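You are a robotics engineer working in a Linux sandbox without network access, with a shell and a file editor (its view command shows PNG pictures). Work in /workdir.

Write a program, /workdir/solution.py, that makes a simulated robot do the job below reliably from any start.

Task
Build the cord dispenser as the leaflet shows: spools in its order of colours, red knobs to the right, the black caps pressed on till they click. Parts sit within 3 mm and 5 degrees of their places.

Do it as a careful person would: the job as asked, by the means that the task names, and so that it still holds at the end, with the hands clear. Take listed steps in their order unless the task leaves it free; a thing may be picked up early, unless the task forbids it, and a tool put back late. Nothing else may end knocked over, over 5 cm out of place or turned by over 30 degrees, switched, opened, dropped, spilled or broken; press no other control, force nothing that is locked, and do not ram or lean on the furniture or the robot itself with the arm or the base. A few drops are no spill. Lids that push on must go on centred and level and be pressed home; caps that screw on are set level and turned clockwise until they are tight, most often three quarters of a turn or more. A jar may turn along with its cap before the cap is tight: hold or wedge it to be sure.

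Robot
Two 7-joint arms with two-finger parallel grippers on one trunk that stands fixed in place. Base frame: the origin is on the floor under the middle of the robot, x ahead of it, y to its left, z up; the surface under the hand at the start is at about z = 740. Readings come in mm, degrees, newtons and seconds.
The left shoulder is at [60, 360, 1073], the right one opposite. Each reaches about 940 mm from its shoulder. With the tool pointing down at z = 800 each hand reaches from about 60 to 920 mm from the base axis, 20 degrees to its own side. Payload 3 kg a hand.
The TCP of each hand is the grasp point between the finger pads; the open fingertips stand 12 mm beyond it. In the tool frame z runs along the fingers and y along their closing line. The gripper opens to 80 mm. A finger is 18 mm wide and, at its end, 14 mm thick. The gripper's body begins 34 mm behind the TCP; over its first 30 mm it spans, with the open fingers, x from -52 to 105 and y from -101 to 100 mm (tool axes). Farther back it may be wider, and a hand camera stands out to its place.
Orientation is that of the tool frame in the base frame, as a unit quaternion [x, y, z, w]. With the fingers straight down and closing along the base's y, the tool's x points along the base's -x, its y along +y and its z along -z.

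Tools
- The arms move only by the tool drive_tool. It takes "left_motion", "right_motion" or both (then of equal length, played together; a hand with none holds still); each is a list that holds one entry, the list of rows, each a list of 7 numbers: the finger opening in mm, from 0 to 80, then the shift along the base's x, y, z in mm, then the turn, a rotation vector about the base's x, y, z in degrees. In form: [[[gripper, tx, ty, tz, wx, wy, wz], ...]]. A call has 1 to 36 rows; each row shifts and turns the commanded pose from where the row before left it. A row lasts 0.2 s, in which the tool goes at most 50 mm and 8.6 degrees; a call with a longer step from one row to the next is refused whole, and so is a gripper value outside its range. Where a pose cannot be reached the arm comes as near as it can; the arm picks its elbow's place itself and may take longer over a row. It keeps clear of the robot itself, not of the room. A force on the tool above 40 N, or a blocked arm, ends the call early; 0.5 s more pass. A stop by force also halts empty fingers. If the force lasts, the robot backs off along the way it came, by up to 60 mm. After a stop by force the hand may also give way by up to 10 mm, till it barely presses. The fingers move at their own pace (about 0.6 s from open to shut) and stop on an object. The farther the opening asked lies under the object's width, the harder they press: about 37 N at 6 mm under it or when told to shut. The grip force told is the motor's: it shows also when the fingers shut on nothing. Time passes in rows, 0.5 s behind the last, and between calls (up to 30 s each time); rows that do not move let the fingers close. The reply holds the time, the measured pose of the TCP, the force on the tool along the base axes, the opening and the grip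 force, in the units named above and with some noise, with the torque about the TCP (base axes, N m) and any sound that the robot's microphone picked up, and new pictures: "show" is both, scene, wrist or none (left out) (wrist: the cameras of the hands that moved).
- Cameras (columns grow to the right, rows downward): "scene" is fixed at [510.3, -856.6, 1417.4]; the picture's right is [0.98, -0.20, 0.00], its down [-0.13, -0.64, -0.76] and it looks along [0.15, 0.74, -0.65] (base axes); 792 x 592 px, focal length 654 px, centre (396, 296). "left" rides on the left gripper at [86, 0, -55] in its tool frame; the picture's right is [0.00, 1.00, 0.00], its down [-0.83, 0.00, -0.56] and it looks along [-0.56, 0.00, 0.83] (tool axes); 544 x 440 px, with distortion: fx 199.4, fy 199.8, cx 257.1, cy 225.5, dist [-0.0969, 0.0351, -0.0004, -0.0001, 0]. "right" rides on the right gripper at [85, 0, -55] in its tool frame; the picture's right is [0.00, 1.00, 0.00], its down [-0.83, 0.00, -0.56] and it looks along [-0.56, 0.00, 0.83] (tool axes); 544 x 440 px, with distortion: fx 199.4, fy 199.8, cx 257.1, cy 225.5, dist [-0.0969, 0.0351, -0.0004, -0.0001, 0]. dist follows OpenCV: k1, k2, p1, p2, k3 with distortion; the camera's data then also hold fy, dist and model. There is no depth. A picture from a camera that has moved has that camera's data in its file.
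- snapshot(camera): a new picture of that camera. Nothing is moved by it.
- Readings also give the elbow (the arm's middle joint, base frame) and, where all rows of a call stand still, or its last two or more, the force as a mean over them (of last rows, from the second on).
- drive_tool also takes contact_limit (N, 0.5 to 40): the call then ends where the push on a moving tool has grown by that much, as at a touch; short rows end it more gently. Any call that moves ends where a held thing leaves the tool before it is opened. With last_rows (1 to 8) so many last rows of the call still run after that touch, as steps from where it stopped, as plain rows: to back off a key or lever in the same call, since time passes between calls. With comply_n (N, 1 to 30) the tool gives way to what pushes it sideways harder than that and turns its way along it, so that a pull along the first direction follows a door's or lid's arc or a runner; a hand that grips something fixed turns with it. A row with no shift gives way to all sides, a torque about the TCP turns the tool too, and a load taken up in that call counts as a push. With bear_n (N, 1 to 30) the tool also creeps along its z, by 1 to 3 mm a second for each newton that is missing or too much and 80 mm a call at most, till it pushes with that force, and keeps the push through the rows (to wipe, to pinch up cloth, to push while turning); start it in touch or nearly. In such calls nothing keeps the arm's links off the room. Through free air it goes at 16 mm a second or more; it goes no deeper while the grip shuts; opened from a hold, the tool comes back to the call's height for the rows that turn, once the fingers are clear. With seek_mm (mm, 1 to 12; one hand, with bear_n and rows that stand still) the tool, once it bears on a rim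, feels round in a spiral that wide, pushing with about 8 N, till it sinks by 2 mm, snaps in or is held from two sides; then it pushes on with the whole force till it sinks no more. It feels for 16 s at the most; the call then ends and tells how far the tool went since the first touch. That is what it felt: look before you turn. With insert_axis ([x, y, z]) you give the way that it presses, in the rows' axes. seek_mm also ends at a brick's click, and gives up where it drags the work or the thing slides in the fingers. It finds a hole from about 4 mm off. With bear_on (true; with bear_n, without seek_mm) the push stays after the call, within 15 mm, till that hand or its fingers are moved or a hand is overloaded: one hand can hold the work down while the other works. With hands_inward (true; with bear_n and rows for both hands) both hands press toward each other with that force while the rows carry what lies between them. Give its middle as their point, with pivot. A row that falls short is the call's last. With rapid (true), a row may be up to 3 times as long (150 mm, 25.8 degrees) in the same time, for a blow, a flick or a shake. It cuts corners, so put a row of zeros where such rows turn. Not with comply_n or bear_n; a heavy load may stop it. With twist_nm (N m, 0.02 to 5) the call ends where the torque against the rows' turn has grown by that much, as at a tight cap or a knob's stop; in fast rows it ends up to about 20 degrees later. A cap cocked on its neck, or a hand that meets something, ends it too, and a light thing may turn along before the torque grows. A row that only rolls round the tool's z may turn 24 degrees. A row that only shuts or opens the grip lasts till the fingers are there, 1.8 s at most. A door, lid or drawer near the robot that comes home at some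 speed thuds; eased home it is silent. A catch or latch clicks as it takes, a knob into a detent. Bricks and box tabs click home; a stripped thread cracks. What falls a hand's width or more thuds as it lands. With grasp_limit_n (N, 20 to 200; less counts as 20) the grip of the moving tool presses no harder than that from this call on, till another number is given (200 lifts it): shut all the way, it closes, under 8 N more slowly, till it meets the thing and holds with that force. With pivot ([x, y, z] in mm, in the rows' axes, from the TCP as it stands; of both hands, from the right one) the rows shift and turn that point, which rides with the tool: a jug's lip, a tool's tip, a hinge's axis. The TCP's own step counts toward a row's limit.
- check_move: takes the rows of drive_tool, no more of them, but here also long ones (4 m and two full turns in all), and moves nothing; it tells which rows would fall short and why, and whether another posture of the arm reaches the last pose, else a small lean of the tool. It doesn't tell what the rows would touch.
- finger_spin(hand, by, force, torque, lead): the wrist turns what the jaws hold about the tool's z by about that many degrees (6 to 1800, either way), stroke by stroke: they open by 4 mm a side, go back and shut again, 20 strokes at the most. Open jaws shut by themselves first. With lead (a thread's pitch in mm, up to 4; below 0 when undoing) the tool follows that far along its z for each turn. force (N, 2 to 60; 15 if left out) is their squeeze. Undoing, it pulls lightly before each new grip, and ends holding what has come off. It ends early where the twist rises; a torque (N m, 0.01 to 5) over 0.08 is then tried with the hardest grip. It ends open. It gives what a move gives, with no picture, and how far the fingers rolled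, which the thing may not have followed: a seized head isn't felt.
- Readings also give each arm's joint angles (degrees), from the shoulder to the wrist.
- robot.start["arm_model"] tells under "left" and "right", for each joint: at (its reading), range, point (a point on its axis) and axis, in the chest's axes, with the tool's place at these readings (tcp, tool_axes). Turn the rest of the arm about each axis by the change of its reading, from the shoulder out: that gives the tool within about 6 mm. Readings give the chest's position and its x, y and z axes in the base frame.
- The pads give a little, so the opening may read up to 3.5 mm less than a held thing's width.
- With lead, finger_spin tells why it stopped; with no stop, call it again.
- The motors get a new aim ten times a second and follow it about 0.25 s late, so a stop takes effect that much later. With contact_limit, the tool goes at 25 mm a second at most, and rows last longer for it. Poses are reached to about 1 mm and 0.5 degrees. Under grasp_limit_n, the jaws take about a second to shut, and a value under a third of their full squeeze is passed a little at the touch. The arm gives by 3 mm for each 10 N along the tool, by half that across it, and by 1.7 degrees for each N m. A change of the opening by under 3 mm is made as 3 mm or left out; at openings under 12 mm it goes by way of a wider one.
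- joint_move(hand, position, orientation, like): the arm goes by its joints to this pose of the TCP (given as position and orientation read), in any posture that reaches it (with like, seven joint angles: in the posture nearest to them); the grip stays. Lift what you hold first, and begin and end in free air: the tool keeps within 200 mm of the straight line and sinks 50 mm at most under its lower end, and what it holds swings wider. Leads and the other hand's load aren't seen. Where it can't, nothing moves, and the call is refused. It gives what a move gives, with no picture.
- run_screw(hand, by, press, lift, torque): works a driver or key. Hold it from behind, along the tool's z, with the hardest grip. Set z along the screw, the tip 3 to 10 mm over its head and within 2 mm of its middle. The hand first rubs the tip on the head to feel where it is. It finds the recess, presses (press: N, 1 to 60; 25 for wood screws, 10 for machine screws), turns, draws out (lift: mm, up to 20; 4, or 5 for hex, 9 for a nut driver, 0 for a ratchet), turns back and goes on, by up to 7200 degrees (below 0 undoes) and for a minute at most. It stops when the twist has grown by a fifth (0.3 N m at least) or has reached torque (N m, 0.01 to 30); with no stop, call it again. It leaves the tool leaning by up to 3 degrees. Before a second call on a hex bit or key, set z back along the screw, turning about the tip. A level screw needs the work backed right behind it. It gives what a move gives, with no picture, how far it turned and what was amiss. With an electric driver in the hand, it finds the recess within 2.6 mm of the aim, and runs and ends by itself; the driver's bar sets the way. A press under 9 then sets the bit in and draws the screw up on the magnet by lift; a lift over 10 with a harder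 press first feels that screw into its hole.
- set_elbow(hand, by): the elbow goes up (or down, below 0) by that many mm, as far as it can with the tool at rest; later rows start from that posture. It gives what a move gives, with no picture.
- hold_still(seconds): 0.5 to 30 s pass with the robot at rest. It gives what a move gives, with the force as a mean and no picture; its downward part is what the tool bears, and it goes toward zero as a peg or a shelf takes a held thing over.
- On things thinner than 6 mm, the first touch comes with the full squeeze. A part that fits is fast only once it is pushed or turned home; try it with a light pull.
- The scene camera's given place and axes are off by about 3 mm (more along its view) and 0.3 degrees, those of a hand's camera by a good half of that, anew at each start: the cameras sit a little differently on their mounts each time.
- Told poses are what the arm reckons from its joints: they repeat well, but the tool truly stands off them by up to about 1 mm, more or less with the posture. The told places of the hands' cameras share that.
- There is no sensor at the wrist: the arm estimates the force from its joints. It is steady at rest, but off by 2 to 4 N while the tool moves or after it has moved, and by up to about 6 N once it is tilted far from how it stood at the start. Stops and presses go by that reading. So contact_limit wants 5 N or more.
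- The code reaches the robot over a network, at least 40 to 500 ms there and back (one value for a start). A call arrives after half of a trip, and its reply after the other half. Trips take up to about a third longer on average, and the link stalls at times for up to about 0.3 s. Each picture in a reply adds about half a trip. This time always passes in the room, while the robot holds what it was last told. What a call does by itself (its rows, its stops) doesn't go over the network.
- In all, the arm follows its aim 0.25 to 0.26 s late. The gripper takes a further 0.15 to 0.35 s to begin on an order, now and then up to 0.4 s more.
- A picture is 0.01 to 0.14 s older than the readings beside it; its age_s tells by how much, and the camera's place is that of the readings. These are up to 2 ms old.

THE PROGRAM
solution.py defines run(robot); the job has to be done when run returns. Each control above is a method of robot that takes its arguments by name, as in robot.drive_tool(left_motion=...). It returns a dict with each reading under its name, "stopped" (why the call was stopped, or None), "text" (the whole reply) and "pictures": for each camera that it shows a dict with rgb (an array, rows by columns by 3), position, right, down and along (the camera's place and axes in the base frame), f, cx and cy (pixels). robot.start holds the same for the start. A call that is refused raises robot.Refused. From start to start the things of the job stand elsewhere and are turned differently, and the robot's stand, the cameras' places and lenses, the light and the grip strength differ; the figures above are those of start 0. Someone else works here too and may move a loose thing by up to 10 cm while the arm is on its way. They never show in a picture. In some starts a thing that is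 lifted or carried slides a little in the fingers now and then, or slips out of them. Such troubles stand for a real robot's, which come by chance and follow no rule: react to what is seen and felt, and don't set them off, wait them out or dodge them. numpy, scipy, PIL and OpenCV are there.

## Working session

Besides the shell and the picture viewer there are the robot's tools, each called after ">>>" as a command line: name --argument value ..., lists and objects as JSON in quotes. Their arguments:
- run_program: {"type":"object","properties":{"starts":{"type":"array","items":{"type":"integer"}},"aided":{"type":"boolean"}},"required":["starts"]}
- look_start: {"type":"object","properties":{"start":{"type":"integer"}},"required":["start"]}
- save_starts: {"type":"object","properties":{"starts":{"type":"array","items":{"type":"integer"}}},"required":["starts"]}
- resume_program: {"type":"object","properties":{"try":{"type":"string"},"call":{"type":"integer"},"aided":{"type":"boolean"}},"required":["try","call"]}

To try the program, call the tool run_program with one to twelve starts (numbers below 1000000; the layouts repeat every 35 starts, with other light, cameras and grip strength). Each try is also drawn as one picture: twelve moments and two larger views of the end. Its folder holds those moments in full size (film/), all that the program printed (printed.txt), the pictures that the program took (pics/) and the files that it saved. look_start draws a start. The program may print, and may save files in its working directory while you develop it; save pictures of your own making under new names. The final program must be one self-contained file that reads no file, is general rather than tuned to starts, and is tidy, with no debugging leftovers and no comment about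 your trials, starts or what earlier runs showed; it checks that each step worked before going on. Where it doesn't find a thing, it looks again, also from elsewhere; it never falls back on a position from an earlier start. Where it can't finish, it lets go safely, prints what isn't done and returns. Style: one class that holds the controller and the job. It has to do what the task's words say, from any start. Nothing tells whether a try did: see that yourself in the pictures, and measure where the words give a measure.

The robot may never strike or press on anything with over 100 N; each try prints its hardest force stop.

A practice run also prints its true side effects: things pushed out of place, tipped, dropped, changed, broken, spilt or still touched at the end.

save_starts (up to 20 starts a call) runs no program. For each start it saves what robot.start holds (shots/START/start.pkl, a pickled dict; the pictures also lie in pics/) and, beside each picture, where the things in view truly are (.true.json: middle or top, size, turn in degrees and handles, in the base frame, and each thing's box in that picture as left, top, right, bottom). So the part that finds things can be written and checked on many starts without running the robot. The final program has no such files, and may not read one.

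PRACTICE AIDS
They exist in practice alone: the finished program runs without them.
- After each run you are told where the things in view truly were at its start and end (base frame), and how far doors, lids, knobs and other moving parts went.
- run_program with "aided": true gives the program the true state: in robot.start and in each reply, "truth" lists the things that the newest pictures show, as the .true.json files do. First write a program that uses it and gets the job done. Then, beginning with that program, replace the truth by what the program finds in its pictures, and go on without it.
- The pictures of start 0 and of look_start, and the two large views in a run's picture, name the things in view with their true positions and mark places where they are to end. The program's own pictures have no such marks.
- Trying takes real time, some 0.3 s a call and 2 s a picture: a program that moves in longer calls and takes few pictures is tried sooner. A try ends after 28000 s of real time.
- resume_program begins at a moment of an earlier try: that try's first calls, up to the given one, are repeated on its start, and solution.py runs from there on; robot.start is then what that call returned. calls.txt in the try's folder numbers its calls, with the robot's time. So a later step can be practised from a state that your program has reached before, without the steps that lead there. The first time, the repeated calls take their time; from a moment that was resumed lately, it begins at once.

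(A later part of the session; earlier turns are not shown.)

```bash
cd /workdir; sed -n 1,500p dev/job.py
```

```text
from see import *

# --------------------------------------------------------------------- hands

SHOULDERS = {"left": np.array([60.0, 360.0, 1073.0]), "right": np.array([60.0, -360.0, 1073.0])}
PARKING = {"left": pose_at((520, 430, 1000)), "right": pose_at((520, -500, 1000))}
SIDES = {"left": -1, "right": 1}
REACH = 704.0
FINGER_ROOM = 10.0


def other(hand):
    return HANDS[hand == "left"]


def stretch(hand, pose):
    """How far the arm has to stretch for this pose, to be compared with REACH."""
    up = axes_of(*pose[3:])[:, 2]
    wrist = pose[:3] + 207 * up - SHOULDERS[hand]
    return np.hypot(np.linalg.norm(np.cross(wrist, up)) - 88, wrist @ up)


def bearing(hand, place):
    way = place[:2] - SHOULDERS[hand][:2]
    return np.degrees(np.arctan2(way[1], way[0]))


def wrist_turn(hand, pose):
    """How far from the middle of its range the wrist stands in this pose."""
    axes = axes_of(*pose[3:])
    forearm = (unit((pose[:3] + 207 * axes[:, 2] - SHOULDERS[hand]) * [1, 1, 0]) - 0.55 * Z) @ axes
    return wrap(-np.degrees(np.arctan2(forearm[1], forearm[0])) - 45 * SIDES[hand])


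def unwound(hand, start, pose):
    """The pose, its heading counted so that the turn from start keeps the wrist within its range."""
    heading = start[3] + bearing(hand, pose) - bearing(hand, start) + wrist_turn(hand, pose) - wrist_turn(hand, start)
    return np.r_[pose[:3], heading + wrap(pose[3] - heading), pose[4:]]


def hand_shape(opening):
    """Palm, camera, back, wrist and fingers."""
    shape = [((0, 0, 74), (28, 103, 42)), ((-68, 0, 80), (43, 18, 35)), ((40, 0, 80), (14, 20, 34)), ((0, 0, 185), (52, 52, 70))]
    for side in (-1, 1):
        shape += [((0, side * (opening / 2 + 7), -2), (9.3, 7.5, 10.3)), ((0, side * (opening / 2 + 15), 21), (9.3, 12, 13))]
    return shape


def heights(boxes):
    """The lowest and the highest point of these placed boxes."""
    half = (np.abs(boxes[:, 1:4, 2]) * boxes[:, 4]).sum(1)
    return (boxes[:, 0, 2] - half).min(), (boxes[:, 0, 2] + half).max()


def way_out(pose):
    """The way nearest to straight up along which open fingers can leave what they stand round."""
    closing = axes_of(*pose[3:])[:, 1]
    return unit(Z - closing * closing[2])


# ----------------------------------------------------------------------- job

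SPOOL_PITCH = 45.7
SPOOL_LENGTH = 44.6
AXIS_HEIGHT = 13.9
CHEEK_FACE = SLOT_X + CHEEK_HALF[1]
KNOB_X = CHEEK_FACE + 1.8 + 9
CAP_DEPTH = 10.0
TRIES = 8
PLINTH_SHAPE = [((0, 0, -PLINTH_HEIGHT / 2), (*PLINTH_HALF, PLINTH_HEIGHT / 2))]
AROUND = np.array([(0, 0), (0, 1), (0, -1), (1, 0), (-1, 0), (1, 1), (-1, -1), (-1, 1), (1, -1), (0, 2), (0, -2)])


class Setback(Exception):
    """Something did not go as it should; the step can be tried again."""


def new_part(name, kind, colour=None):
    """seat is where it belongs and local where it is, both in the plinth's frame; local is None while it is elsewhere."""
    return Record(name=name, kind=kind, colour=colour, pose=None, lost=True, rough=True, seat=None, goal=None, local=None,
                           bad_grasps=[], last_push=5.5)


def holds(hand, part, poses, grip):
    """All ways for the hand, gripping the part so, to reach it at these poses."""
    frames = axes_of(*poses[0][3:]) @ part.kind.turns @ axes_of(*grip[3:])
    for turn in part.kind.turns[(np.abs(frames[:, 2, 1]) < 0.15) & (frames[:, 2, 2] > 0.45)]:
        way = [pose_from(pose[:3] + axes @ grip[:3], axes @ axes_of(*grip[3:]))
               for pose in poses for axes in [axes_of(*pose[3:]) @ turn]]
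        if all(stretch(hand, hold) < REACH and abs(wrist_turn(hand, hold)) < 150 for hold in way):
            yield way


def best_hold(hand, part, poses, grip, width, obstacles, coming=None):
    """The cost and the hand's pose, at the first of these poses of the part, of the best hold that is free at them all."""
    def cost(way):
        hold = way[0]
        failures = sum(distance(hold, bad) < 8 and angle_between(hold, bad) < 15 for bad in part.bad_grasps)
        turn = 0 if coming is None else abs(unwound(hand, coming, hold)[3] - coming[3])
        return abs(hold[4]) / 2 + abs(hold[5]) + abs(wrist_turn(hand, hold)) / 25 + turn / 15 + 30 * failures

    for way in sorted(holds(hand, part, poses, grip), key=cost):
        if not any(overlap(boxes_at(hold, hand_shape(width + FINGER_ROOM)), obstacles) for hold in way):
            return cost(way), way[0]
    return None


def settled(part, rest):
    """Where a part comes to lie that is let go aslant."""
    height, pitch, roll = part.kind.rests[0]
    return pose_at((*rest[:2], TABLE + height), rest[3], pitch, roll) if rest[4] > 10 else rest


class Assembler:
    """Builds the cord dispenser."""

    def __init__(self, robot):
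        self.robot, self.reading = robot, robot.start
        self.aim = {hand: np.zeros(6) for hand in HANDS}
        self.opening = {hand: 80.0 for hand in HANDS}
        self.gains, self.mount, self.calibrated = {}, {}, set()
        self.table = self.spool_board = self.rod_board = self.plinth = self.leaflet = self.load = None
        self.plinth_seen_by, self.cradles, self.clicks = None, [], 0
        self.cheeks = [new_part(f"the {side} cheek", CHEEK) for side in ("right", "left")]
        self.spools = {colour: new_part(f"the {colour} spool", SPOOL, colour) for colour in TINTS}
        self.rods = [new_part(f"the {rank} rod", ROD, "red") for rank in ("first", "second")]
        self.caps = [new_part(f"the {rank} cap", CAP, "black") for rank in ("first", "second")]
        self.parts = [*self.cheeks, *self.spools.values(), *self.rods, *self.caps]
        for cheek, side in zip(self.cheeks, (1, -1)):
            cheek.seat = pose_at((side * SLOT_X, 0, 13.7), 90)
        for hand in HANDS:
            self.aim[hand] = self.measured(hand)
            self.find_mount(hand)

    # ------------------------------------------------------------- the steps

    def build(self):
        steps = [("find the parts", self.find_parts), ("read the leaflet", self.read_order),
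                 ("set the right cheek", self.set_cheek, self.cheeks[0]), ("bring the plinth within reach", self.bring_plinth),
                 ("set the left cheek", self.set_cheek, self.cheeks[1]),
                 *[("lay the back row of spools", self.lay_row, 1), ("lay the front row of spools", self.lay_row, -1)],
                 *((f"thread {rod.name}", self.set_rod, rod) for rod in self.rods),
                 *((f"press on {cap.name}", self.set_cap, cap, rod) for cap, rod in zip(self.caps, self.rods)),
                 *((f"centre {rod.name}", self.centre_rod, rod) for rod in self.rods)]
        for number, (name, step, *arguments) in enumerate(steps):
            try:
                self.persist(step, *arguments)
            except Setback as trouble:
                print(f"Could not {name}: {trouble}. Not done: " + "; ".join(step[0] for step in steps[number:]) + ".")
                break
        else:
            print("The cord dispenser is built.")
        self.recover()
        for hand in HANDS:
            self.park(hand)

    def persist(self, step, *arguments):
        for remaining in reversed(range(TRIES)):
            try:
                return step(*arguments)
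            except Setback:
                if not remaining:
                    raise
                self.recover()

    def recover(self):
        """Sets down what is still held, and lifts the hands clear."""
        with suppress(Setback):
            if self.load:
                self.set_down(self.load.origin)
        for hand in HANDS:
            with suppress(Setback):
                if self.load and self.load.hand == hand:
                    self.drive_on(hand, -80 * Z, feel=8)
                    self.lose()
                if self.opening[hand] == 0 and self.reading[hand + "_grip_width"] > 4:
                    self.grip(hand, self.reading[hand + "_grip_width"] + FINGER_ROOM)
                self.drive_on(hand, max(880 - self.aim[hand][2], 0) * Z, speed=12)
        self.plinth_seen_by = None

    def find_parts(self):
        for attempt in range(3):
            views = self.survey(attempt)
            for part in self.parts:
                if part.lost:
                    self.place_roughly(part, views)
            if not any(part.lost for part in self.parts):
                break

    def read_order(self):
        for ahead, aside in ((720, -90), (680, 0), (740, -170), (640, -90), (700, 90)):
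            found = read_leaflet(self.look_from("right", pose_at((ahead, self.plinth[1] + aside, 915), 0, 28)))
            if found:
                break
        else:
            raise Setback("the leaflet's picture from above is not to be seen")
        rows, panel = found
        self.leaflet = compose(self.table, pose_at((365, panel + 115, 0), 0, -30))
        for colours, row in zip(rows, (1, -1)):
            for colour, column in zip(colours, (-1, 0, 1)):
                self.spools[colour].seat = pose_at((column * SPOOL_PITCH, row * ROW_Y, 14.5))
        self.move_plinth(self.plinth)

    def set_cheek(self, cheek):
        if cheek.local is not None and self.cheek_stands(cheek, self.see_plinth("right", again=True)):
            return
        self.see_plinth("right")
        hand = self.fetch(cheek, ("right", "left"), [cheek.seat])
        self.arrive(hand, lambda: shifted(self.holding_at(cheek.goal), 45 * Z))
        self.ease_in(hand, self.holding_at(cheek.goal))
        self.let_go(cheek.goal, cheek.seat)
        if not self.cheek_stands(cheek, self.see_plinth("right", again=True)):
            raise Setback("the cheek does not stand in its slot")

    def ease_in(self, hand, seated):
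        """Lowers a cheek into its slot; where it catches on the rim, it is pressed lightly and led round in small circles."""
        self.settle(hand, shifted(seated, 19 * Z), speed=8)
        self.move(hand, shifted(seated, 9 * Z), speed=2, rest=1)
        for radius in (1.0, 1.3, 1.6, 2.0, 2.5, 3.0):
            if self.measured(hand)[2] < seated[2] + 11:
                break
            centre = self.aim[hand]
            self.move(hand, *(centre + radius * np.array([np.cos(a), np.sin(a), 0, 0.4 * np.sin(2 * a), 0, 0])
                              for a in np.arange(8) * np.pi / 4), centre, rest=1)
        else:
            raise Setback("the cheek does not go into the slot")
        home = self.measured(hand)
        home[2] = seated[2] - 3.5
        self.move(hand, home, speed=3, rest=2)

    def bring_plinth(self):
        """Slides the plinth, by its right cheek, to where the left hand reaches all its places."""
        cheek = self.cheeks[0]
        for _ in range(3):
            site = self.plinth_site()
            if self.strain(self.plinth) < self.strain(site) + 5 and abs(self.plinth[3] - site[3]) < 5:
                return
            self.see_plinth("right")
            plan = self.plan(cheek, cheek.pose, [], ("right",))
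            if not plan:
                return
            self.arrive("right", lambda: shifted(compose(cheek.pose, relative(plan.start, plan.pose)), 55 * Z))
            if distance(cheek.pose, plan.start) > 2:
                continue
            self.close_on(cheek, plan)
            grip = relative(self.plinth, shifted(self.aim["right"], -4 * Z))
            site = shifted(site, 4 * unit(site[:3] - self.plinth[:3]))
            count = int(distance(site, self.plinth) / 15 + abs(site[3] - self.plinth[3]) / 5) + 1
            try:
                self.move("right", *(compose(self.plinth + (site - self.plinth) * k / count, grip) for k in range(count + 1)),
                          speed=8, spin=2, rest=2)
            finally:
                self.move_plinth(pose_at((*compose(self.measured("right"), inverse(grip))[:2], PLINTH_TOP), site[3]))
                self.plinth_seen_by = None
            self.open_and_leave("right", plan.grasp.width)
            self.set_cheek(cheek)

    def lay_row(self, row):
        """Lays the spools of a row, beginning at a cheek; each look at the plinth checks those that lie there."""
        spools = [spool for spool in self.spools.values() if spool.seat[1] * row > 0]
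        for _ in range(8):
            self.see_plinth(self.plinth_seen_by or "left")
            waiting = [spool for spool in spools if spool.local is None or abs(spool.local[0] - spool.seat[0]) > 2.8]
            if not waiting:
                return
            if len(waiting) == len(spools):
                waiting = [spool for spool in waiting if spool.seat[0]]
            self.set_spool(min(waiting, key=lambda spool: (spool.local is None, spool.lost or stretch("left", pose_at(spool.pose[:3])))))
        raise Setback("the spools do not stay in their places")

    def set_spool(self, spool):
        """Lowers the spool where its row has room, and slides it up to the cheek or the neighbour."""
        def laid(x):
            return self.holding_at(compose(self.plinth, pose_at((x, *spool.seat[1:3]))))

        self.bring_plinth()
        self.see_plinth("left")
        hand = self.fetch(spool, ("left", "right"), [spool.seat])
        self.arrive(hand, lambda: shifted(laid(self.room_for(spool)[0]), 50 * Z))
        entry, place = self.room_for(spool)
        for along in (0, -1.2, 1.2, -2.4, 2.4):
            target = laid(entry + along)
            self.settle(hand, shifted(target, 35 * Z), speed=8)
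            self.move(hand, target, feel=8, rest=2)
            sunk = self.measured(hand)[2] - target[2]
            if sunk < 12:
                break
        else:
            self.drive_on(hand, 20 * Z, speed=8)
            mates = [mate for mate in self.row_mates(spool) if not self.has_rod(mate)]
            if mates:
                min(mates, key=lambda mate: abs(mate.local[0] - spool.seat[0]) - abs(mate.seat[0] - spool.seat[0])).local = None
            raise Setback("the spool does not go down into its place")
        if entry != place:
            self.move(hand, shifted(laid(place), max(sunk, 0) * Z), speed=2, rest=1)
        local = pose_at((place, *spool.seat[1:3]))
        self.let_go(compose(self.plinth, local), local)
        self.see_plinth(hand, again=True)

    def row_mates(self, spool):
        return [mate for mate in self.spools.values() if mate is not spool and mate.local is not None and mate.seat[1] == spool.seat[1]]

    def has_rod(self, spool):
        return any(rod.local is not None and rod.seat[1] == spool.seat[1] for rod in self.rods)

    def room_for(self, spool):
        """Where along its row to lower the spool, and where to leave it."""
        x, wall = spool.seat[0], SLOT_X - CHEEK_HALF[1] + SPOOL_LENGTH / 2
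        walls = np.array([-wall, wall, *(mate.local[0] for mate in self.row_mates(spool))])
        low, high = walls[walls < x].max() + SPOOL_LENGTH, walls[walls > x].min() - SPOOL_LENGTH
        if high - low < 10:
            return (low + high) / 2, (low + high) / 2
        side = 1 if x - low < high - x else -1
        place = np.clip((low if side > 0 else high) + 0.3 * side, x - 1, x + 1)
        return place + 3.5 * side, place

    def set_rod(self, rod):
        self.bring_plinth()
        if rod.seat is None:
            self.choose_row(rod)
        if rod.lost or not self.threaded(rod):
            for row in (1, -1):
                self.lay_row(row)
            self.see_plinth("right")
            self.locate(rod)
        if not self.threaded(rod):
            outside = shifted(rod.seat, (ROD_TIP + 28) * X)
            self.fetch(rod, ("right",), [rod.seat, outside], located=True)
            self.back_plinth(rod)
            view = self.travel("right", self.holding_at(compose(self.plinth, outside)), together=True, show=True)
            if not self.plinth_stays(view):
                raise Setback("the plinth has been moved")
            self.note_slide(view)
            self.settle("right", self.holding_at(compose(self.plinth, outside)))
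            self.thread(rod, outside[0])
        self.centre_rod(rod, 3.0)

    def choose_row(self, rod):
        """Gives the rod a free row into which the hand can lead it without meeting the other rod."""
        taken = [mate.seat[1] for mate in self.rods if mate.seat is not None]
        seats = [pose_at((KNOB_X, y, AXIS_HEIGHT), 180) for y in (ROW_Y, -ROW_Y) if y not in taken]
        lying = [mate.pose for mate in self.rods if mate is not rod and not mate.lost and mate.local is None]
        rod.seat = max(seats, key=lambda seat: min(
            (abs(point_in(pose, point_on(self.plinth, seat[:3] + ROD_TIP * X))[1]) for pose in lying), default=0))
        self.move_plinth(self.plinth)

    def back_plinth(self, rod):
        """Puts the left fingers against the left cheek, above the rod's hole, so that a push does not shift the plinth."""
        self.put_finger("left", (-CHEEK_FACE - 0.3, rod.seat[1], AXIS_HEIGHT + 16))

    def thread(self, rod, start):
        """Leads the held rod to its seat. Where its tip meets something, it feels round for the hole; the first hole is then its pivot."""
        def rod_at(x, offset, swing=(0, 0)):
            pivot = pose_at((SLOT_X, *rod.seat[1:3] + offset), 180 + swing[0], swing[1])
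            return self.holding_at(compose(self.plinth, compose(pivot, pose_at((SLOT_X - x) * X))), self.aim["right"])

        def knob_x():
            return point_in(self.plinth, compose(self.measured("right"), self.load.held)[:3])[0]

        def feel_in(end, trials, slack):
            for number, trial in enumerate(trials):
                if number:
                    x = min(knob_x() + 5, start)
                    self.move("right", rod_at(x, *trials[number - 1]), rod_at(x, *trial), speed=3, rest=1)
                if self.move("right", rod_at(end, *trial), feel=9, rest=2) or knob_x() < end + slack:
                    return trial[0]
            raise Setback("the rod does not go through")

        offset, entered = np.zeros(2), CHEEK_FACE + ROD_TIP - 14
        try:
            if start > entered:
                offset = feel_in(entered, [(2.5 * step,) for step in AROUND], 5)
            feel_in(KNOB_X, [(offset, 0.9 * step) for step in AROUND], 2.5)
        except Setback:
            if self.load:
                self.move("right", rod_at(knob_x(), offset), rod_at(KNOB_X + ROD_TIP + 15, offset), speed=4)
            raise
        self.let_go(rod.goal, rod.seat)

    def centre_rod(self, rod, leeway=1.2):
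        """Sees that the rod is in its holes, and slides it along until its knob stands where it should."""
        for _ in range(4):
            views = self.see_plinth("right", again=True)
            pose, score = measure_rod([self.screened(view, rod) for view in views], rod, rod.pose)
            if score > 0.5 and on_line(rod, pose[:3]):
                rod.pose, rod.lost = pose, False
            else:
                self.locate(rod)
            rod.local = relative(self.plinth, rod.pose) if self.threaded(rod) else None
            if rod.local is None:
                raise Setback("the rod is not in its holes")
            excess = rod.local[0] - KNOB_X
            if abs(excess) < leeway:
                return
            if excess < 14:
                rod.local = shifted(rod.seat, excess * X)
                rod.pose = compose(self.plinth, rod.local)
            plan = self.plan(rod, rod.pose, [rod.goal], ("right",))
            if not plan:
                raise Setback("the knob cannot be gripped")
            if excess > 6:
                self.back_plinth(rod)
                self.close_on(rod, plan, together=True)
                self.take(rod, plan)
                self.thread(rod, KNOB_X + excess)
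            else:
                self.close_on(rod, plan)
                self.settle("right", shifted(self.measured("right"), -excess * axes_of(*self.plinth[3:])[:, 0]), speed=1)
                self.open_and_leave("right", plan.grasp.width)
            leeway += 0.3
        raise Setback("the rod does not stay in its place")

    def set_cap(self, cap, rod):
        cap.seat = pose_at((KNOB_X - ROD_TIP + CAP_DEPTH - 9, *rod.seat[1:3]))
        behind_knob, behind_cap = shifted(rod.seat, 8.5 * X)[:3], shifted(cap.seat, -14 * X)[:3]
        self.see_plinth("left", again=True)
        if cap.local is None:
            self.fetch(cap, ("left",), [shifted(cap.seat, -2 * X), shifted(cap.seat, -20 * X)])
            self.arrive("left", lambda: shifted(self.holding_at(compose(self.plinth, shifted(cap.seat, -40 * X))), 35 * Z))
            self.put_finger("right", behind_knob)
            self.slip_on(cap)
            self.put_finger("left", behind_cap, look=False)
        else:
            self.put_finger("left", behind_cap)
            self.put_finger("right", behind_knob)
        self.press_home(cap)

    def put_finger(self, hand, place, look=True):
        """Brings the shut fingers from outside to this place of the plinth's frame, leaning so that only their tips meet it."""
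        def finger(out, up=0):
            return compose(self.plinth, pose_at(np.add(place, ((12.2 + out) * SIDES[hand], 0, 7 + up)), 0, -17 * SIDES[hand]))

        if look and not self.plinth_stays(self.travel(hand, finger(14, 45), together=True, opening=0, show=True)):
            raise Setback("the plinth has been moved")
        self.travel(hand, finger(10), together=True, opening=0)
        self.move(hand, finger(0), speed=2.5, rest=1)

    def span(self, left):
        """How far along the plinth this point of the left hand is from the tips of the right fingers."""
        points = point_on(self.measured("right"), (-9, 0, -12)), point_on(self.measured("left"), left)
        return np.subtract(*point_in(self.plinth, points))[0]

    def slip_on(self, cap):
        """Slides the held cap over the rod's tip while the right fingers back the knob."""
        for step in AROUND:
            before, on = (self.holding_at(compose(self.plinth, shifted(cap.seat, [x, *2.2 * step])), self.aim["left"])
                          for x in (-17, -1))
            self.settle("left", before, speed=8)
            self.move("left", on, feel=9, rest=2)
            if self.span(self.load.held[:3]) < ROD_TIP + 18 - CAP_DEPTH + 5:
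                return self.let_go(cap.goal, cap.seat)
            self.drive_on("left", before[:3] - on[:3], speed=4)
        raise Setback("the cap does not go over the rod's tip")

    def press_home(self, cap):
        """Presses cap and knob toward each other, a little harder each time, until the cap clicks."""
        axis, start, clicks = axes_of(*self.plinth[3:])[:, 0], {hand: self.measured(hand) for hand in HANDS}, self.clicks
        missing = False
        for _ in range(18):
            force = max(abs(self.reading[hand + "_force"] @ axis) for hand in HANDS)
            step = 2.5 if force < 29 else cap.last_push
            goals = {}
            for hand in HANDS:
                drift = (start[hand] - self.measured(hand))[:3]
                goals[hand] = shifted(self.aim[hand], 0.8 * (drift - axis * (drift @ axis)) - step * SIDES[hand] * axis)
            stopped = self.move_both(goals, speed=15, rest=2)
            missing = self.span((9, 0, -12)) < ROD_TIP + 9 + 2
            if self.clicks > clicks or missing or stopped:
                break
        self.move_both({hand: shifted(start[hand], 8 * SIDES[hand] * axis) for hand in HANDS}, speed=4, rest=1)
        self.move_both({hand: shifted(self.aim[hand], 70 * Z) for hand in HANDS}, speed=20)
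        self.plinth_seen_by = None
        if self.clicks == clicks:
            cap.last_push = min(cap.last_push + 2.5, 13)
            if missing:
                cap.local, cap.lost = None, True
            raise Setback("the cap has not clicked")

    # ------------------------------------------------------ where things are

    def survey(self, attempt=0):
        """Looks over the whole table, each attempt from other places, and finds its edge, the boards and the plinth."""
        ahead, aside, heading = ((700, 0, 0), (660, 60, 15), (730, -60, -15))[attempt % 3]
        views = []
        for hand, y in (("right", -430), ("left", 130), ("right", -140)):
            views.append(self.look_from(hand, pose_at((ahead, y + aside, 970), heading, -12)))
        if self.table is None:
            self.table = find_table_edge(views)[0]
        headings = np.arange(-150.0, -29.0, 2)
        self.rod_board = find_rectangles(views, ROD_BOARD_HALF, warmth, (BOARD_TOP, TABLE), headings)[0][0]
        boards = find_rectangles(views, SPOOL_BOARD_HALF, warmth, (BOARD_TOP, TABLE), headings, 12)
        board = max(boards, key=lambda found: found[1] - (distance(found[0], self.rod_board) < 170))[0]
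        if self.spool_board is None or distance(board, self.spool_board) > 6:
            self.spool_board = board
        self.seek_plinth(views)
        for part in self.parts:
            if not part.lost and part.local is None and not (self.load and self.load.part is part):
                if all(distance(pose, part.pose) > 15 for pose in self.sightings(part, views)):
                    part.lost = True
        for part in self.parts:
```

```bash
cd /workdir; sed -n 500,980p dev/job.py
```

```text
        for part in self.parts:
            if part.lost and part.pose is not None:
                self.place_roughly(part, views)
        return views

    def seek_plinth(self, views):
        pose, _ = find_rectangles(views, PLINTH_HALF, darkness, (PLINTH_TOP, TABLE + 2), np.arange(-150.0, -29.0, 2))[0]
        if self.plinth is None or distance(pose, self.plinth) > 14 or abs(pose[3] - self.plinth[3]) > 6:
            self.move_plinth(pose)
            self.plinth_seen_by = None

    def move_plinth(self, pose):
        self.plinth = pose
        for part in self.parts:
            if part.seat is not None:
                part.goal = compose(pose, part.seat)
            if part.local is not None:
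                part.pose = compose(pose, part.local)

    def see_plinth(self, hand, again=False):
        """Measures the plinth, and the spools on it, with this hand's camera. The first time, it measures the camera too."""
        if self.plinth_seen_by == hand and not again:
            return None
        first = hand not in self.calibrated and not self.load
        spread = [5, 5, 1, 3] + ([3, 3, 3, 0.25, 0.25, 0.25] if first else [0] * 6)
        slots = [np.sign(cheek.seat[0]) for cheek in self.cheeks if cheek.local is None]

        def model(numbers, view):
            outline = plinth_outline(pose_at(numbers[:3], numbers[3]), mounted(view, numbers[4:]), slots)
            return np.vstack([outline, pad_outline(view)]) if first else outline

        for attempt in range(5):
            if attempt > 1:
                self.survey(attempt)
            views = [self.screened(self.look_at(hand, self.plinth[:3], self.plinth[3] + 90 + SIDES[hand] * turn, 200 + 15 * attempt))
                     for turn in ((90, 45, 0) if first else (65, 0))]
            for offsets in ([(0, 0, 0)], product((0, -11, 11), (0, -11, 11), (0, -5, 5))):
                numbers, score = best_of(fit(views, model, np.r_[self.plinth[:2] + (x, y), PLINTH_TOP, self.plinth[3] + turn, self.mount[hand]],
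                                             spread) for x, y, turn in offsets)
                if score > 0.7:
                    break
            if score > 0.55:
                self.mount[hand], self.plinth_seen_by = numbers[4:], hand
                self.calibrated |= {hand} if first else set()
                self.move_plinth(pose_at(numbers[:3], numbers[3]))
                views = [mounted(view, self.mount[hand]) for view in views]
                self.check_spools(views)
                return views
            self.seek_plinth([mounted(views[-1], self.mount[hand])])
        raise Setback("the plinth is not to be found")

    def plinth_stays(self, view):
        slots = [np.sign(cheek.seat[0]) for cheek in self.cheeks if cheek.local is None]
        pose, score = fit([self.screened(view)], lambda pose, view: plinth_outline(pose, view, slots), self.plinth, [3, 3, 0, 2, 0, 0],
                          widths=(5, 3, 2))
        return score > 0.55 and distance(pose, self.plinth) < 1.8 and abs(pose[3] - self.plinth[3]) < 1.2

    def check_spools(self, views):
        """Sees whether the spools that were laid are still there, and where along their rows."""
        for spool in self.spools.values():
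            if spool.local is None or self.has_rod(spool):
                continue
            shares = [coverage(self.screened(view, spool), spool.colour, spool.pose, 12, 13.9) for view in views]
            clear = [view for view, share in zip(views, shares) if share is not None]
            if clear and max(share or 0 for share in shares) < 0.3:
                spool.local, spool.lost = None, True
            elif clear:
                local, score = best_of(
                    fit(clear, lambda local, view: spool_outline(compose(self.plinth, local), view), shifted(spool.local, along * X),
                        [4, 0.3, 0.3, 0, 0, 0], lambda view: tinted(view, spool.colour), swell=0.7) for along in (0, -5, 5))
                if score > 0.4:
                    spool.local = pose_at((local[0], *spool.seat[1:3]))
                    spool.pose = compose(self.plinth, spool.local)

    def cheek_stands(self, cheek, views):
        pose, score = fit([self.screened(view, cheek) for view in views], cheek_outline, cheek.goal, [1.5, 1.5, 3, 1, 3, 0],
                          widths=(5, 3, 2))
        error = relative(cheek.goal, pose)
        if score > 0.4 and np.abs(error[:5]).max() < 2.2:
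            return True
        cheek.local, cheek.lost, cheek.pose = None, score < 0.4, pose
        return False

    def threaded(self, rod):
        return on_line(rod, rod.pose[:3])

    def strain(self, site):
        """By how much the arms would have to overreach if the plinth stood here."""
        return max(stretch("left", compose(site, pose_at((SPOOL_PITCH, ROW_Y, 20)))) - REACH + 8,
                   stretch("right", compose(site, pose_at((-SLOT_X, 0, 25), 90, 8))) - REACH + 8, 0)

    def plinth_site(self):
        """The nearest place, square to the table's edge, at which the plinth is best reached and to which it can be slid."""
        sites = [pose_at((*point_on(self.table, (x, y, 0))[:2], PLINTH_TOP), self.table[3] - 90)
                 for x in np.arange(PLINTH_HALF[1] + 14, 280, 6) for y in np.arange(-300, 150, 6)]
        others = self.obstacles(lambda part: part.local is not None, table=False, plinth=False)
        for site in sorted(sites, key=lambda site: self.strain(site) + 0.03 * distance(site, self.plinth)):
            if not any(overlap(boxes_at(self.plinth + (site - self.plinth) * share, PLINTH_SHAPE, margin), others)
                       for share, margin in ((1, 13), (0.75, 5), (0.5, 3), (0.25, 0))):
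                return site
        return self.plinth

    def sightings(self, part, views):
        """The poses at which these views suggest the part, the likeliest first."""
        if part.kind is CHEEK:
            found = [(compose(self.rod_board, pose_at((x, 55, 33), 90)), 0) for x in (-40, 40)]
        else:
            found = [(pose_at(place), abs(np.log(width / part.kind.blob)) + 0.15 * np.linalg.norm(unit(view.eye - place)[:2]))
                     for view in views for place, width in find_blobs(view, part.colour, TABLE + 24)
                     if 0.6 < width / part.kind.blob < 1.35 and 0 < point_in(self.table, place)[0] < 400]
        known = [mate.pose for mate in self.parts if mate is not part and not mate.lost and mate.colour == part.colour]
        last = self.spool_board if part.pose is None and part.kind in (SPOOL, CAP) else part.pose
        poses = []
        for pose, _ in sorted(found, key=lambda item: item[1] + (0 if last is None else distance(item[0], last) / 600)):
            if all(distance(pose, taken) > 24 for taken in known + poses):
                poses.append(pose)
        return poses

    def place_roughly(self, part, views):
        for guess in self.sightings(part, views)[:4]:
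            pose, score = guess, 1.0
            if part.kind is not CHEEK:
                view = min(views, key=lambda view: distance(view.eye, guess) + 999 * ~in_sight(view, guess[:3]))
                pose, score = part.kind.measure([view], part, guess)
            if score > 0.3:
                part.pose, part.lost, part.rough = pose, False, True
                return

    def locate(self, part):
        """Measures the part from close by: where it was last seen, else wherever a survey suggests it."""
        for attempt in range(4):
            guesses = self.sightings(part, self.survey(attempt - 1))[:3] if attempt else [part.pose] * (part.pose is not None)
            for guess in guesses:
                pose = self.examine(part, guess)
                if pose is not None:
                    moved = not attempt and not part.lost and distance(pose, part.pose) > 15
                    part.pose, part.lost, part.rough = pose, False, False
                    if not moved:
                        return
                    break
            else:
                part.local, part.lost = None, True
        raise Setback(f"{part.name} is not to be found")

    def examine(self, part, guess):
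        usual = "left" if part.kind in (SPOOL, CAP) else "right"
        hand = min(HANDS, key=lambda hand: max(stretch(hand, pose_at(guess[:3])), REACH + 40) + 30 * (hand != usual))
        gap = 170 if part.kind in (CHEEK, ROD) else 140
        for _ in range(3):
            view = self.look_at(hand, guess[:3], bearing(hand, guess), gap)
            place = guess[:3] if part.kind is CHEEK else self.unclaimed_blob(view, part, guess)
            if place is None:
                return None
            near, guess = distance(place, guess) < 25, pose_at(place, *guess[3:])
            if near:
                break
        views = [view, self.look_at(hand, guess[:3], bearing(hand, guess) + 70 * SIDES[hand], gap)]
        pose, score = part.kind.measure([self.screened(view, part) for view in views], part, guess)
        if score < 0.42 or not TABLE < pose[2] < TABLE + 90:
            return None
        if part.kind is CAP:
            pose = self.facing_bore(hand, pose)
        return pose

    def unclaimed_blob(self, view, part, guess):
        known = [mate.pose for mate in self.parts if mate is not part and not mate.lost and mate.colour == part.colour]
        places = [place for place, width in find_blobs(view, part.colour, guess[2])
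                  if 0.6 < width / part.kind.blob < 1.35 and distance(place, guess) < 160 and point_in(self.table, place)[0] > 0
                  and all(distance(place, pose) > 18 for pose in known)]
        return min(places, key=lambda place: distance(place, guess), default=None)

    def facing_bore(self, hand, cap):
        """The cap's pose with its x toward the bore, found by a look at one of its ends."""
        heading = min((cap[3], cap[3] + 180), key=lambda heading: abs(wrist_turn(hand, pose_at(cap[:3], heading))))
        view = self.look_at(hand, cap[:3], heading, 140, 8)
        end = np.sign(point_in(cap, view.eye)[0])
        return cap if (hollowness(view, cap, end) > 0.27) == (end > 0) else compose(cap, pose_at((0, 0, 0), 180))

    # ------------------------------------------------------ gripping, carrying

    def obstacles(self, ignored=lambda part: False, table=True, plinth=True):
        """The boxes of all that is known to stand about."""
        things = [(self.spool_board, [((0, 0, -4), (*SPOOL_BOARD_HALF, 4))]), (self.rod_board, [((0, 0, -4), (*ROD_BOARD_HALF, 4))]),
                  (self.leaflet, [((30, 0, 150), (30, 185, 150))]), (self.plinth if plinth else None, PLINTH_SHAPE),
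                  (pose_at(TABLE * Z), [((0, 0, -100 if table else -3000), (2000, 2000, 100))]),
                  *((part.pose, part.kind.shape) for part in self.standing() if not ignored(part))]
        return np.vstack([boxes_at(pose, shape) for pose, shape in things if pose is not None])

    def standing(self, without=None):
        return [part for part in self.parts if not part.lost and part is not without and not (self.load and self.load.part is part)]

    def screened(self, view, without=None):
        """The view, told which parts may hide something from it."""
        poses = [(part.pose, part.kind) for part in self.standing(without)]
        if self.load:
            poses.append((compose(self.measured(self.load.hand), self.load.held), self.load.part.kind))
        view.blocks = [(compose(pose, pose_at(middle)), np.add(half, -1.5 if kind is SPOOL else 0.5))
                       for pose, kind in poses for middle, half in kind.shape if distance(pose, view.eye) < 350]
        return view

    def plan(self, part, start, goals, hands, hopeful=False):
        """The best hand and grasp to take the part from start to all the goals; hopeful leaves out what is only roughly known."""
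        plans, obstacles = [], self.obstacles(lambda mate: mate is part or hopeful and mate.rough)
        for (rank, hand), grasp in product(enumerate(hands), part.kind.grasps):
            here = best_hold(hand, part, [start], grasp.pose, grasp.width, obstacles)
            there = here and (best_hold(hand, part, goals, grasp.pose, grasp.width, obstacles, here[1]) if goals else here)
            if there:
                plans.append(Record(cost=here[0] + there[0] + grasp.penalty + 20 * rank, hand=hand, grasp=grasp,
                                             start=start, pose=here[1]))
        return min(plans, key=lambda plan: plan.cost, default=None)

    def resting_places(self, part):
        """Free poses in which the part can be left to be gripped anew: empty cradles, then the table."""
        obstacles = self.obstacles(lambda mate: mate is part, table=False)
        if part.kind is SPOOL:
            cradles = [compose(self.spool_board, cradle) for cradle in self.cradles]
            yield from sorted((cradle for cradle in cradles if all(distance(cradle, mate.pose) > 35 for mate in self.standing())),
                              key=lambda cradle: distance(cradle, part.pose))
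        places = [point_on(self.table, (x, y, 0)) for x in range(70, 330, 35) for y in range(-560, 240, 35)]
        places.sort(key=lambda place: distance(place, part.pose) + distance(place, part.goal))
        for height, pitch, roll in part.kind.rests:
            poses = (pose_at(place + height * Z, heading, pitch, roll) for place in places for heading in (0, 90, 180, -90))
            yield from islice((pose for pose in poses if not overlap(boxes_at(pose, part.kind.shape, 22), obstacles)), 48)

    def fetch(self, part, hands, seats, located=False):
        """Picks the part up so that it can go to these poses on the plinth, setting it down on the way if need be."""
        for _ in range(3):
            if not located:
                self.locate(part)
            goals, located = [compose(self.plinth, seat) for seat in seats], False
            plan = self.plan(part, part.pose, goals, hands)
            if not plan and self.plan(part, part.pose, goals, hands, hopeful=True):
                for mate in self.standing(part):
                    if mate.rough and distance(mate.pose, part.pose) < 130:
                        self.locate(mate)
                plan = self.plan(part, part.pose, goals, hands)
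            if plan:
                self.pick(part, plan)
                return plan.hand
            nearest = sorted(HANDS, key=lambda hand: stretch(hand, pose_at(part.pose[:3])))
            for rest in self.resting_places(part):
                plan = self.plan(part, part.pose, [rest], nearest)
                if plan and self.plan(part, settled(part, rest), goals, hands):
                    self.pick(part, plan)
                    self.set_down(rest)
                    break
            else:
                break
        raise Setback(f"no way to grip {part.name}")

    def close_on(self, part, plan, together=False):
        """Lowers the open fingers round the part and shuts them."""
        hand, width = plan.hand, plan.grasp.width
        rise = heights(boxes_at(plan.start, part.kind.shape))[1] + 18 - plan.pose[2]
        above = shifted(plan.pose, rise * way_out(plan.pose))
        self.travel(hand, above, together=together, opening=width + FINGER_ROOM + 6 * (part.kind is CHEEK), rest=2)
        self.correct(hand, above)
        if self.move(hand, plan.pose, feel=11, rest=2) and part.kind is not SPOOL:
            self.correct(hand, plan.pose)
        if distance(self.measured(hand), plan.pose) > 3.5 or not -3.5 < self.grip(hand, 0) - width < 2.5:
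            part.bad_grasps.append(plan.pose)
            self.open_and_leave(hand, width)
            raise Setback(f"the fingers did not get hold of {part.name}")

    def take(self, part, plan):
        """Notes how the part sits between the shut fingers."""
        held = compose(relative(self.measured(plan.hand), plan.pose) * [1, 0, 1, 0, 1, 0], inverse(plan.grasp.pose))
        self.load = Record(hand=plan.hand, part=part, width=plan.grasp.width, origin=plan.start, gripped=held, held=held)
        part.local = None

    def pick(self, part, plan):
        self.close_on(part, plan)
        self.take(part, plan)
        if part.kind is SPOOL and abs(plan.start[2] - SPOOL_CRADLE_LEVEL) < 1.2 and not plan.start[4]:
            self.cradles.append(relative(self.spool_board, plan.start))
        self.drive_on(plan.hand, 24 * Z, speed=10)

    def note_slide(self, view):
        """Allows for it if a held cheek or rod has slid in the fingers; spools and caps are set by feel."""
        if self.load and self.load.part.kind in (CHEEK, ROD):
            held, score = measure_slide(view, self.load.part, self.load.gripped)
            if score > 0.55:
                self.load.held = held

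    def holding_at(self, pose, near=None):
        """The hand's pose at which the held part has this pose: the best one, or the one most like near."""
        load = self.load
        best = near is None and best_hold(load.hand, load.part, [pose], inverse(load.held), load.width, self.obstacles(),
                                          self.aim[load.hand])
        if best:
            return best[1]
        options = [way[0] for way in holds(load.hand, load.part, [pose], inverse(load.held))]
        if not options:
            raise Setback(f"{load.part.name} cannot be taken there")
        return min(options, key=lambda hold: angle_between(hold, self.aim[load.hand] if near is None else near))

    def arrive(self, hand, where):
        """Takes the hand to where() near the plinth, and sees whether the plinth and the held part are still as they were."""
        self.see_plinth(hand)
        view = self.travel(hand, where(), show=True)
        if not self.plinth_stays(view):
            self.see_plinth(hand, again=True)
            view = self.travel(hand, where(), show=True)
        self.note_slide(view)

    def set_down(self, pose):
        hand, kind = self.load.hand, self.load.part.kind
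        self.note_slide(self.travel(hand, shifted(self.holding_at(pose), 40 * Z), show=kind in (CHEEK, ROD)))
        target = self.holding_at(pose)
        if kind is CHEEK and pose[2] > TABLE + 35 and abs(axes_of(*pose[3:])[2, 2]) > 0.9:
            self.ease_in(hand, target)
        else:
            self.settle(hand, shifted(target, 18 * Z), speed=8)
            self.move(hand, target, feel=8, rest=2)
        self.let_go(settled(self.load.part, pose))

    def let_go(self, pose, local=None):
        load, self.load = self.load, None
        load.part.pose, load.part.local, load.part.lost = pose, local, False
        self.open_and_leave(load.hand, load.width)

    def open_and_leave(self, hand, width):
        self.opening[hand] = width + FINGER_ROOM
        self.play(hand, self.rows(hand, [], rest=5) + self.rows(hand, [shifted(self.aim[hand], 42 * way_out(self.aim[hand]))], 10))

    def lose(self):
        """The held part is gone; it is to be sought under the hand."""
        load, self.load = self.load, None
        load.part.pose, load.part.lost = compose(self.measured(load.hand), load.held), True
        if load.part.kind is not ROD or not self.threaded(load.part):
            load.part.pose[2] = TABLE + 22

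    # ---------------------------------------------------------------- looking

    def find_mount(self, hand):
        """A first measure of how the hand's camera sits, from its own finger pads."""
        picture = self.reading["pictures"][hand]
        self.gains[hand] = white_balance(picture)
        view = make_view(picture, self.reading[hand + "_position"], self.reading[hand + "_grip_width"], np.zeros(6))
        self.mount[hand] = best_of(fit([view], lambda mount, view: pad_outline(mounted(view, mount)), [0.8 * a, b, 0.6 * a, 0, 0, 0],
                                       [4, 4, 4, 0.1, 0.1, 0.2], widths=(5, 3, 2, 2)) for a, b in product((-3, 0, 3), repeat=2))[0]

    def view(self, hand):
        return make_view(self.reading["pictures"][hand], self.reading[hand + "_position"], self.reading[hand + "_grip_width"],
                         self.mount[hand], self.gains[hand])

    def look_from(self, hand, pose):
        """A picture from this pose, or from as near it as the hand can safely go."""
        while stretch(hand, pose) > REACH - 6:
            pose = shifted(pose, 5 * unit(SHOULDERS[hand] - pose[:3]) * [1, 1, 0])
        while pose[2] < 1000 and not self.free(hand, [pose], 80):
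            pose = shifted(pose, 8 * Z)
        return self.travel(hand, pose, opening=80, show=True)

    def look_at(self, hand, target, heading, gap, pitch=0.0):
        ahead = axes_of(heading, pitch) @ DOWN @ (CAMERA_PLACE + gap * CAMERA_AXES[:, 2])
        return self.look_from(hand, pose_at(target - ahead, heading, pitch))

    # ----------------------------------------------------------------- moving

    def measured(self, hand):
        axes = Rotation.from_quat(self.reading[hand + "_orientation"]).as_matrix() @ DOWN
        return pose_from(self.reading[hand + "_position"], axes, self.aim[hand][3])

    def rows(self, hand, poses, speed=40, spin=7.5, rest=0, start=None):
        """Rows that lead the hand through these poses, each with the pose at which it leaves the hand."""
        rows, last = [], self.aim[hand] if start is None else start
        for pose in poses:
            pose = unwound(hand, last, pose)
            turn = max(abs(pose[3] - last[3]), angle_between(last, pose)) + np.abs(pose[4:] - last[4:]).max() / 2
            for step in blend(last, pose, int(max(distance(last, pose) / speed, turn / spin)) + 2)[1:]:
                twist = Rotation.from_matrix(axes_of(*step[3:]) @ axes_of(*last[3:]).T).as_rotvec()
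                rows.append(([self.opening[hand], *(step - last)[:3], *np.degrees(twist)], step))
                last = step
        return rows + [([self.opening[hand], 0, 0, 0, 0, 0, 0], last)] * rest

    def drive(self, rows, **options):
        """Plays each hand's rows, and tells whether they were stopped."""
        try:
            self.reading = self.robot.drive_tool(
                **{hand + "_motion": [[[float(value) for value in row] for row, _ in own]] for hand, own in rows.items()}, **options)
        except self.robot.Refused as refusal:
            raise Setback(str(refusal))
        self.clicks += any(line.startswith("heard") and ("snap" in line or "click" in line) for line in self.reading["text"].splitlines())
        for hand, own in rows.items():
            self.aim[hand] = own[-1][1]
            if self.reading["stopped"]:
                self.aim[hand] = self.measured(hand)
        if self.load and (self.reading[self.load.hand + "_grip_width"] < self.load.width - 5
                          or "left the tool" in (self.reading["stopped"] or "")):
            name = self.load.part.name
            self.lose()
            raise Setback(f"{name} slipped out of the fingers")
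        return bool(self.reading["stopped"])

    def play(self, hand, rows, feel=None, show=False):
        """With feel, it goes slowly and gives False where it meets that many newtons; with show, it ends with a picture."""
        for first in range(0, len(rows), 36):
            options = {"contact_limit": feel} if feel else {"show": "wrist"} if show and first + 36 >= len(rows) else {}
            if self.drive({hand: rows[first:first + 36]}, **options):
                if feel:
                    return False
                raise Setback(f"the {hand} hand was stopped: {self.reading['stopped']}")
        return True

    def move(self, hand, *poses, speed=40, spin=7.5, rest=0, feel=None):
        return self.play(hand, self.rows(hand, poses, 4 if feel else speed, spin, rest), feel)

    def move_both(self, goals, speed, rest=0):
        """Moves the hands together, and tells whether they were stopped."""
        rows = {hand: self.rows(hand, [goals[hand]], speed) for hand in HANDS}
        count = max(map(len, rows.values())) + rest
        return self.drive({hand: own + self.rows(hand, [], rest=count - len(own), start=own[-1][1]) for hand, own in rows.items()})

    def drive_on(self, hand, shift, **options):
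        return self.move(hand, shifted(self.aim[hand], shift), **options)

    def settle(self, hand, pose, **options):
        self.move(hand, pose, rest=2, **options)
        self.correct(hand, pose)

    def correct(self, hand, pose):
        """Brings the hand from near this pose as close to it as its joints allow."""
        for _ in range(4):
            error = unwound(hand, self.aim[hand], pose) - self.measured(hand)
            if np.abs(error[:3]).max() < 0.5 and np.abs(error[3:]).max() < 0.35 or np.abs(error).max() > 8:
                break
            self.move(hand, self.aim[hand] + 0.7 * error, speed=8, rest=2)
        if distance(self.measured(hand), pose) > 3 or angle_between(self.measured(hand), pose) > 3:
            raise Setback(f"the {hand} hand does not reach its place")
        self.aim[hand] = (self.measured(hand) + unwound(hand, self.aim[hand], pose)) / 2

    def grip(self, hand, opening):
        self.opening[hand] = opening
        self.move(hand, rest=5)
        return self.reading[hand + "_grip_width"]

    def free(self, hand, poses, opening):
        """Whether the hand, and what it holds, keeps well clear of everything at these poses, even if that sinks in the fingers."""
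        obstacles = np.vstack([self.obstacles(), boxes_at(pose_at((0, 0, TABLE)), [((0, 0, 0), (2000, 2000, 32))])])
        for pose in poses:
            boxes = [boxes_at(pose, hand_shape(opening), 8)]
            if self.load and self.load.hand == hand:
                held = compose(pose, self.load.held)
                boxes += [boxes_at(shifted(held, -sunk * Z), self.load.part.kind.shape, 8) for sunk in (0, 18)]
            if overlap(np.vstack(boxes), obstacles):
                return False
        return True

    def travel(self, hand, pose, together=False, opening=None, rest=0, show=False):
        """Goes up as far as needed, across and down to this pose. Unless the hands work together, the other makes way."""
        start = self.aim[hand]
        pose = unwound(hand, start, pose)
        path = blend(start, pose, int(distance(start, pose) / 14 + abs(pose[3] - start[3]) / 8) + 2)
        gaps = path[:, :2] - self.aim[other(hand)][:2]
        if not together and ((np.linalg.norm(gaps, axis=1) < 270) | (SIDES[hand] * gaps[:, 1] > -150)).any():
            self.park(other(hand))
        loaded = self.load and self.load.hand == hand
        opening = self.opening[hand] if loaded or opening is None else opening
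        for level in np.arange(min(start[2], pose[2], 1000), 1008, 8):
            path[:, 2] = np.linspace(max(start[2], level), max(pose[2], level), len(path))
            if self.free(hand, path, max(opening, self.opening[hand])):
                break
        rows = self.rows(hand, [path[0]], 20, rest=1) if path[0, 2] > start[2] + 1 else []
        self.opening[hand] = opening
        descends = path[-1, 2] > pose[2] + 1
        rows += self.rows(hand, [path[-1]], 28 if loaded else 40, 6 if loaded else 7.5, 2 * descends, rows[-1][1] if rows else None)
        rows += self.rows(hand, [pose], 12, rest=2 if show else rest, start=rows[-1][1])
        self.play(hand, rows, show=show)
        return self.view(hand) if show else None

    def park(self, hand):
        if distance(self.aim[hand], PARKING[hand]) > 5:
            self.travel(hand, PARKING[hand], together=True, opening=80)


def run(robot):
    Assembler(robot).build()
```

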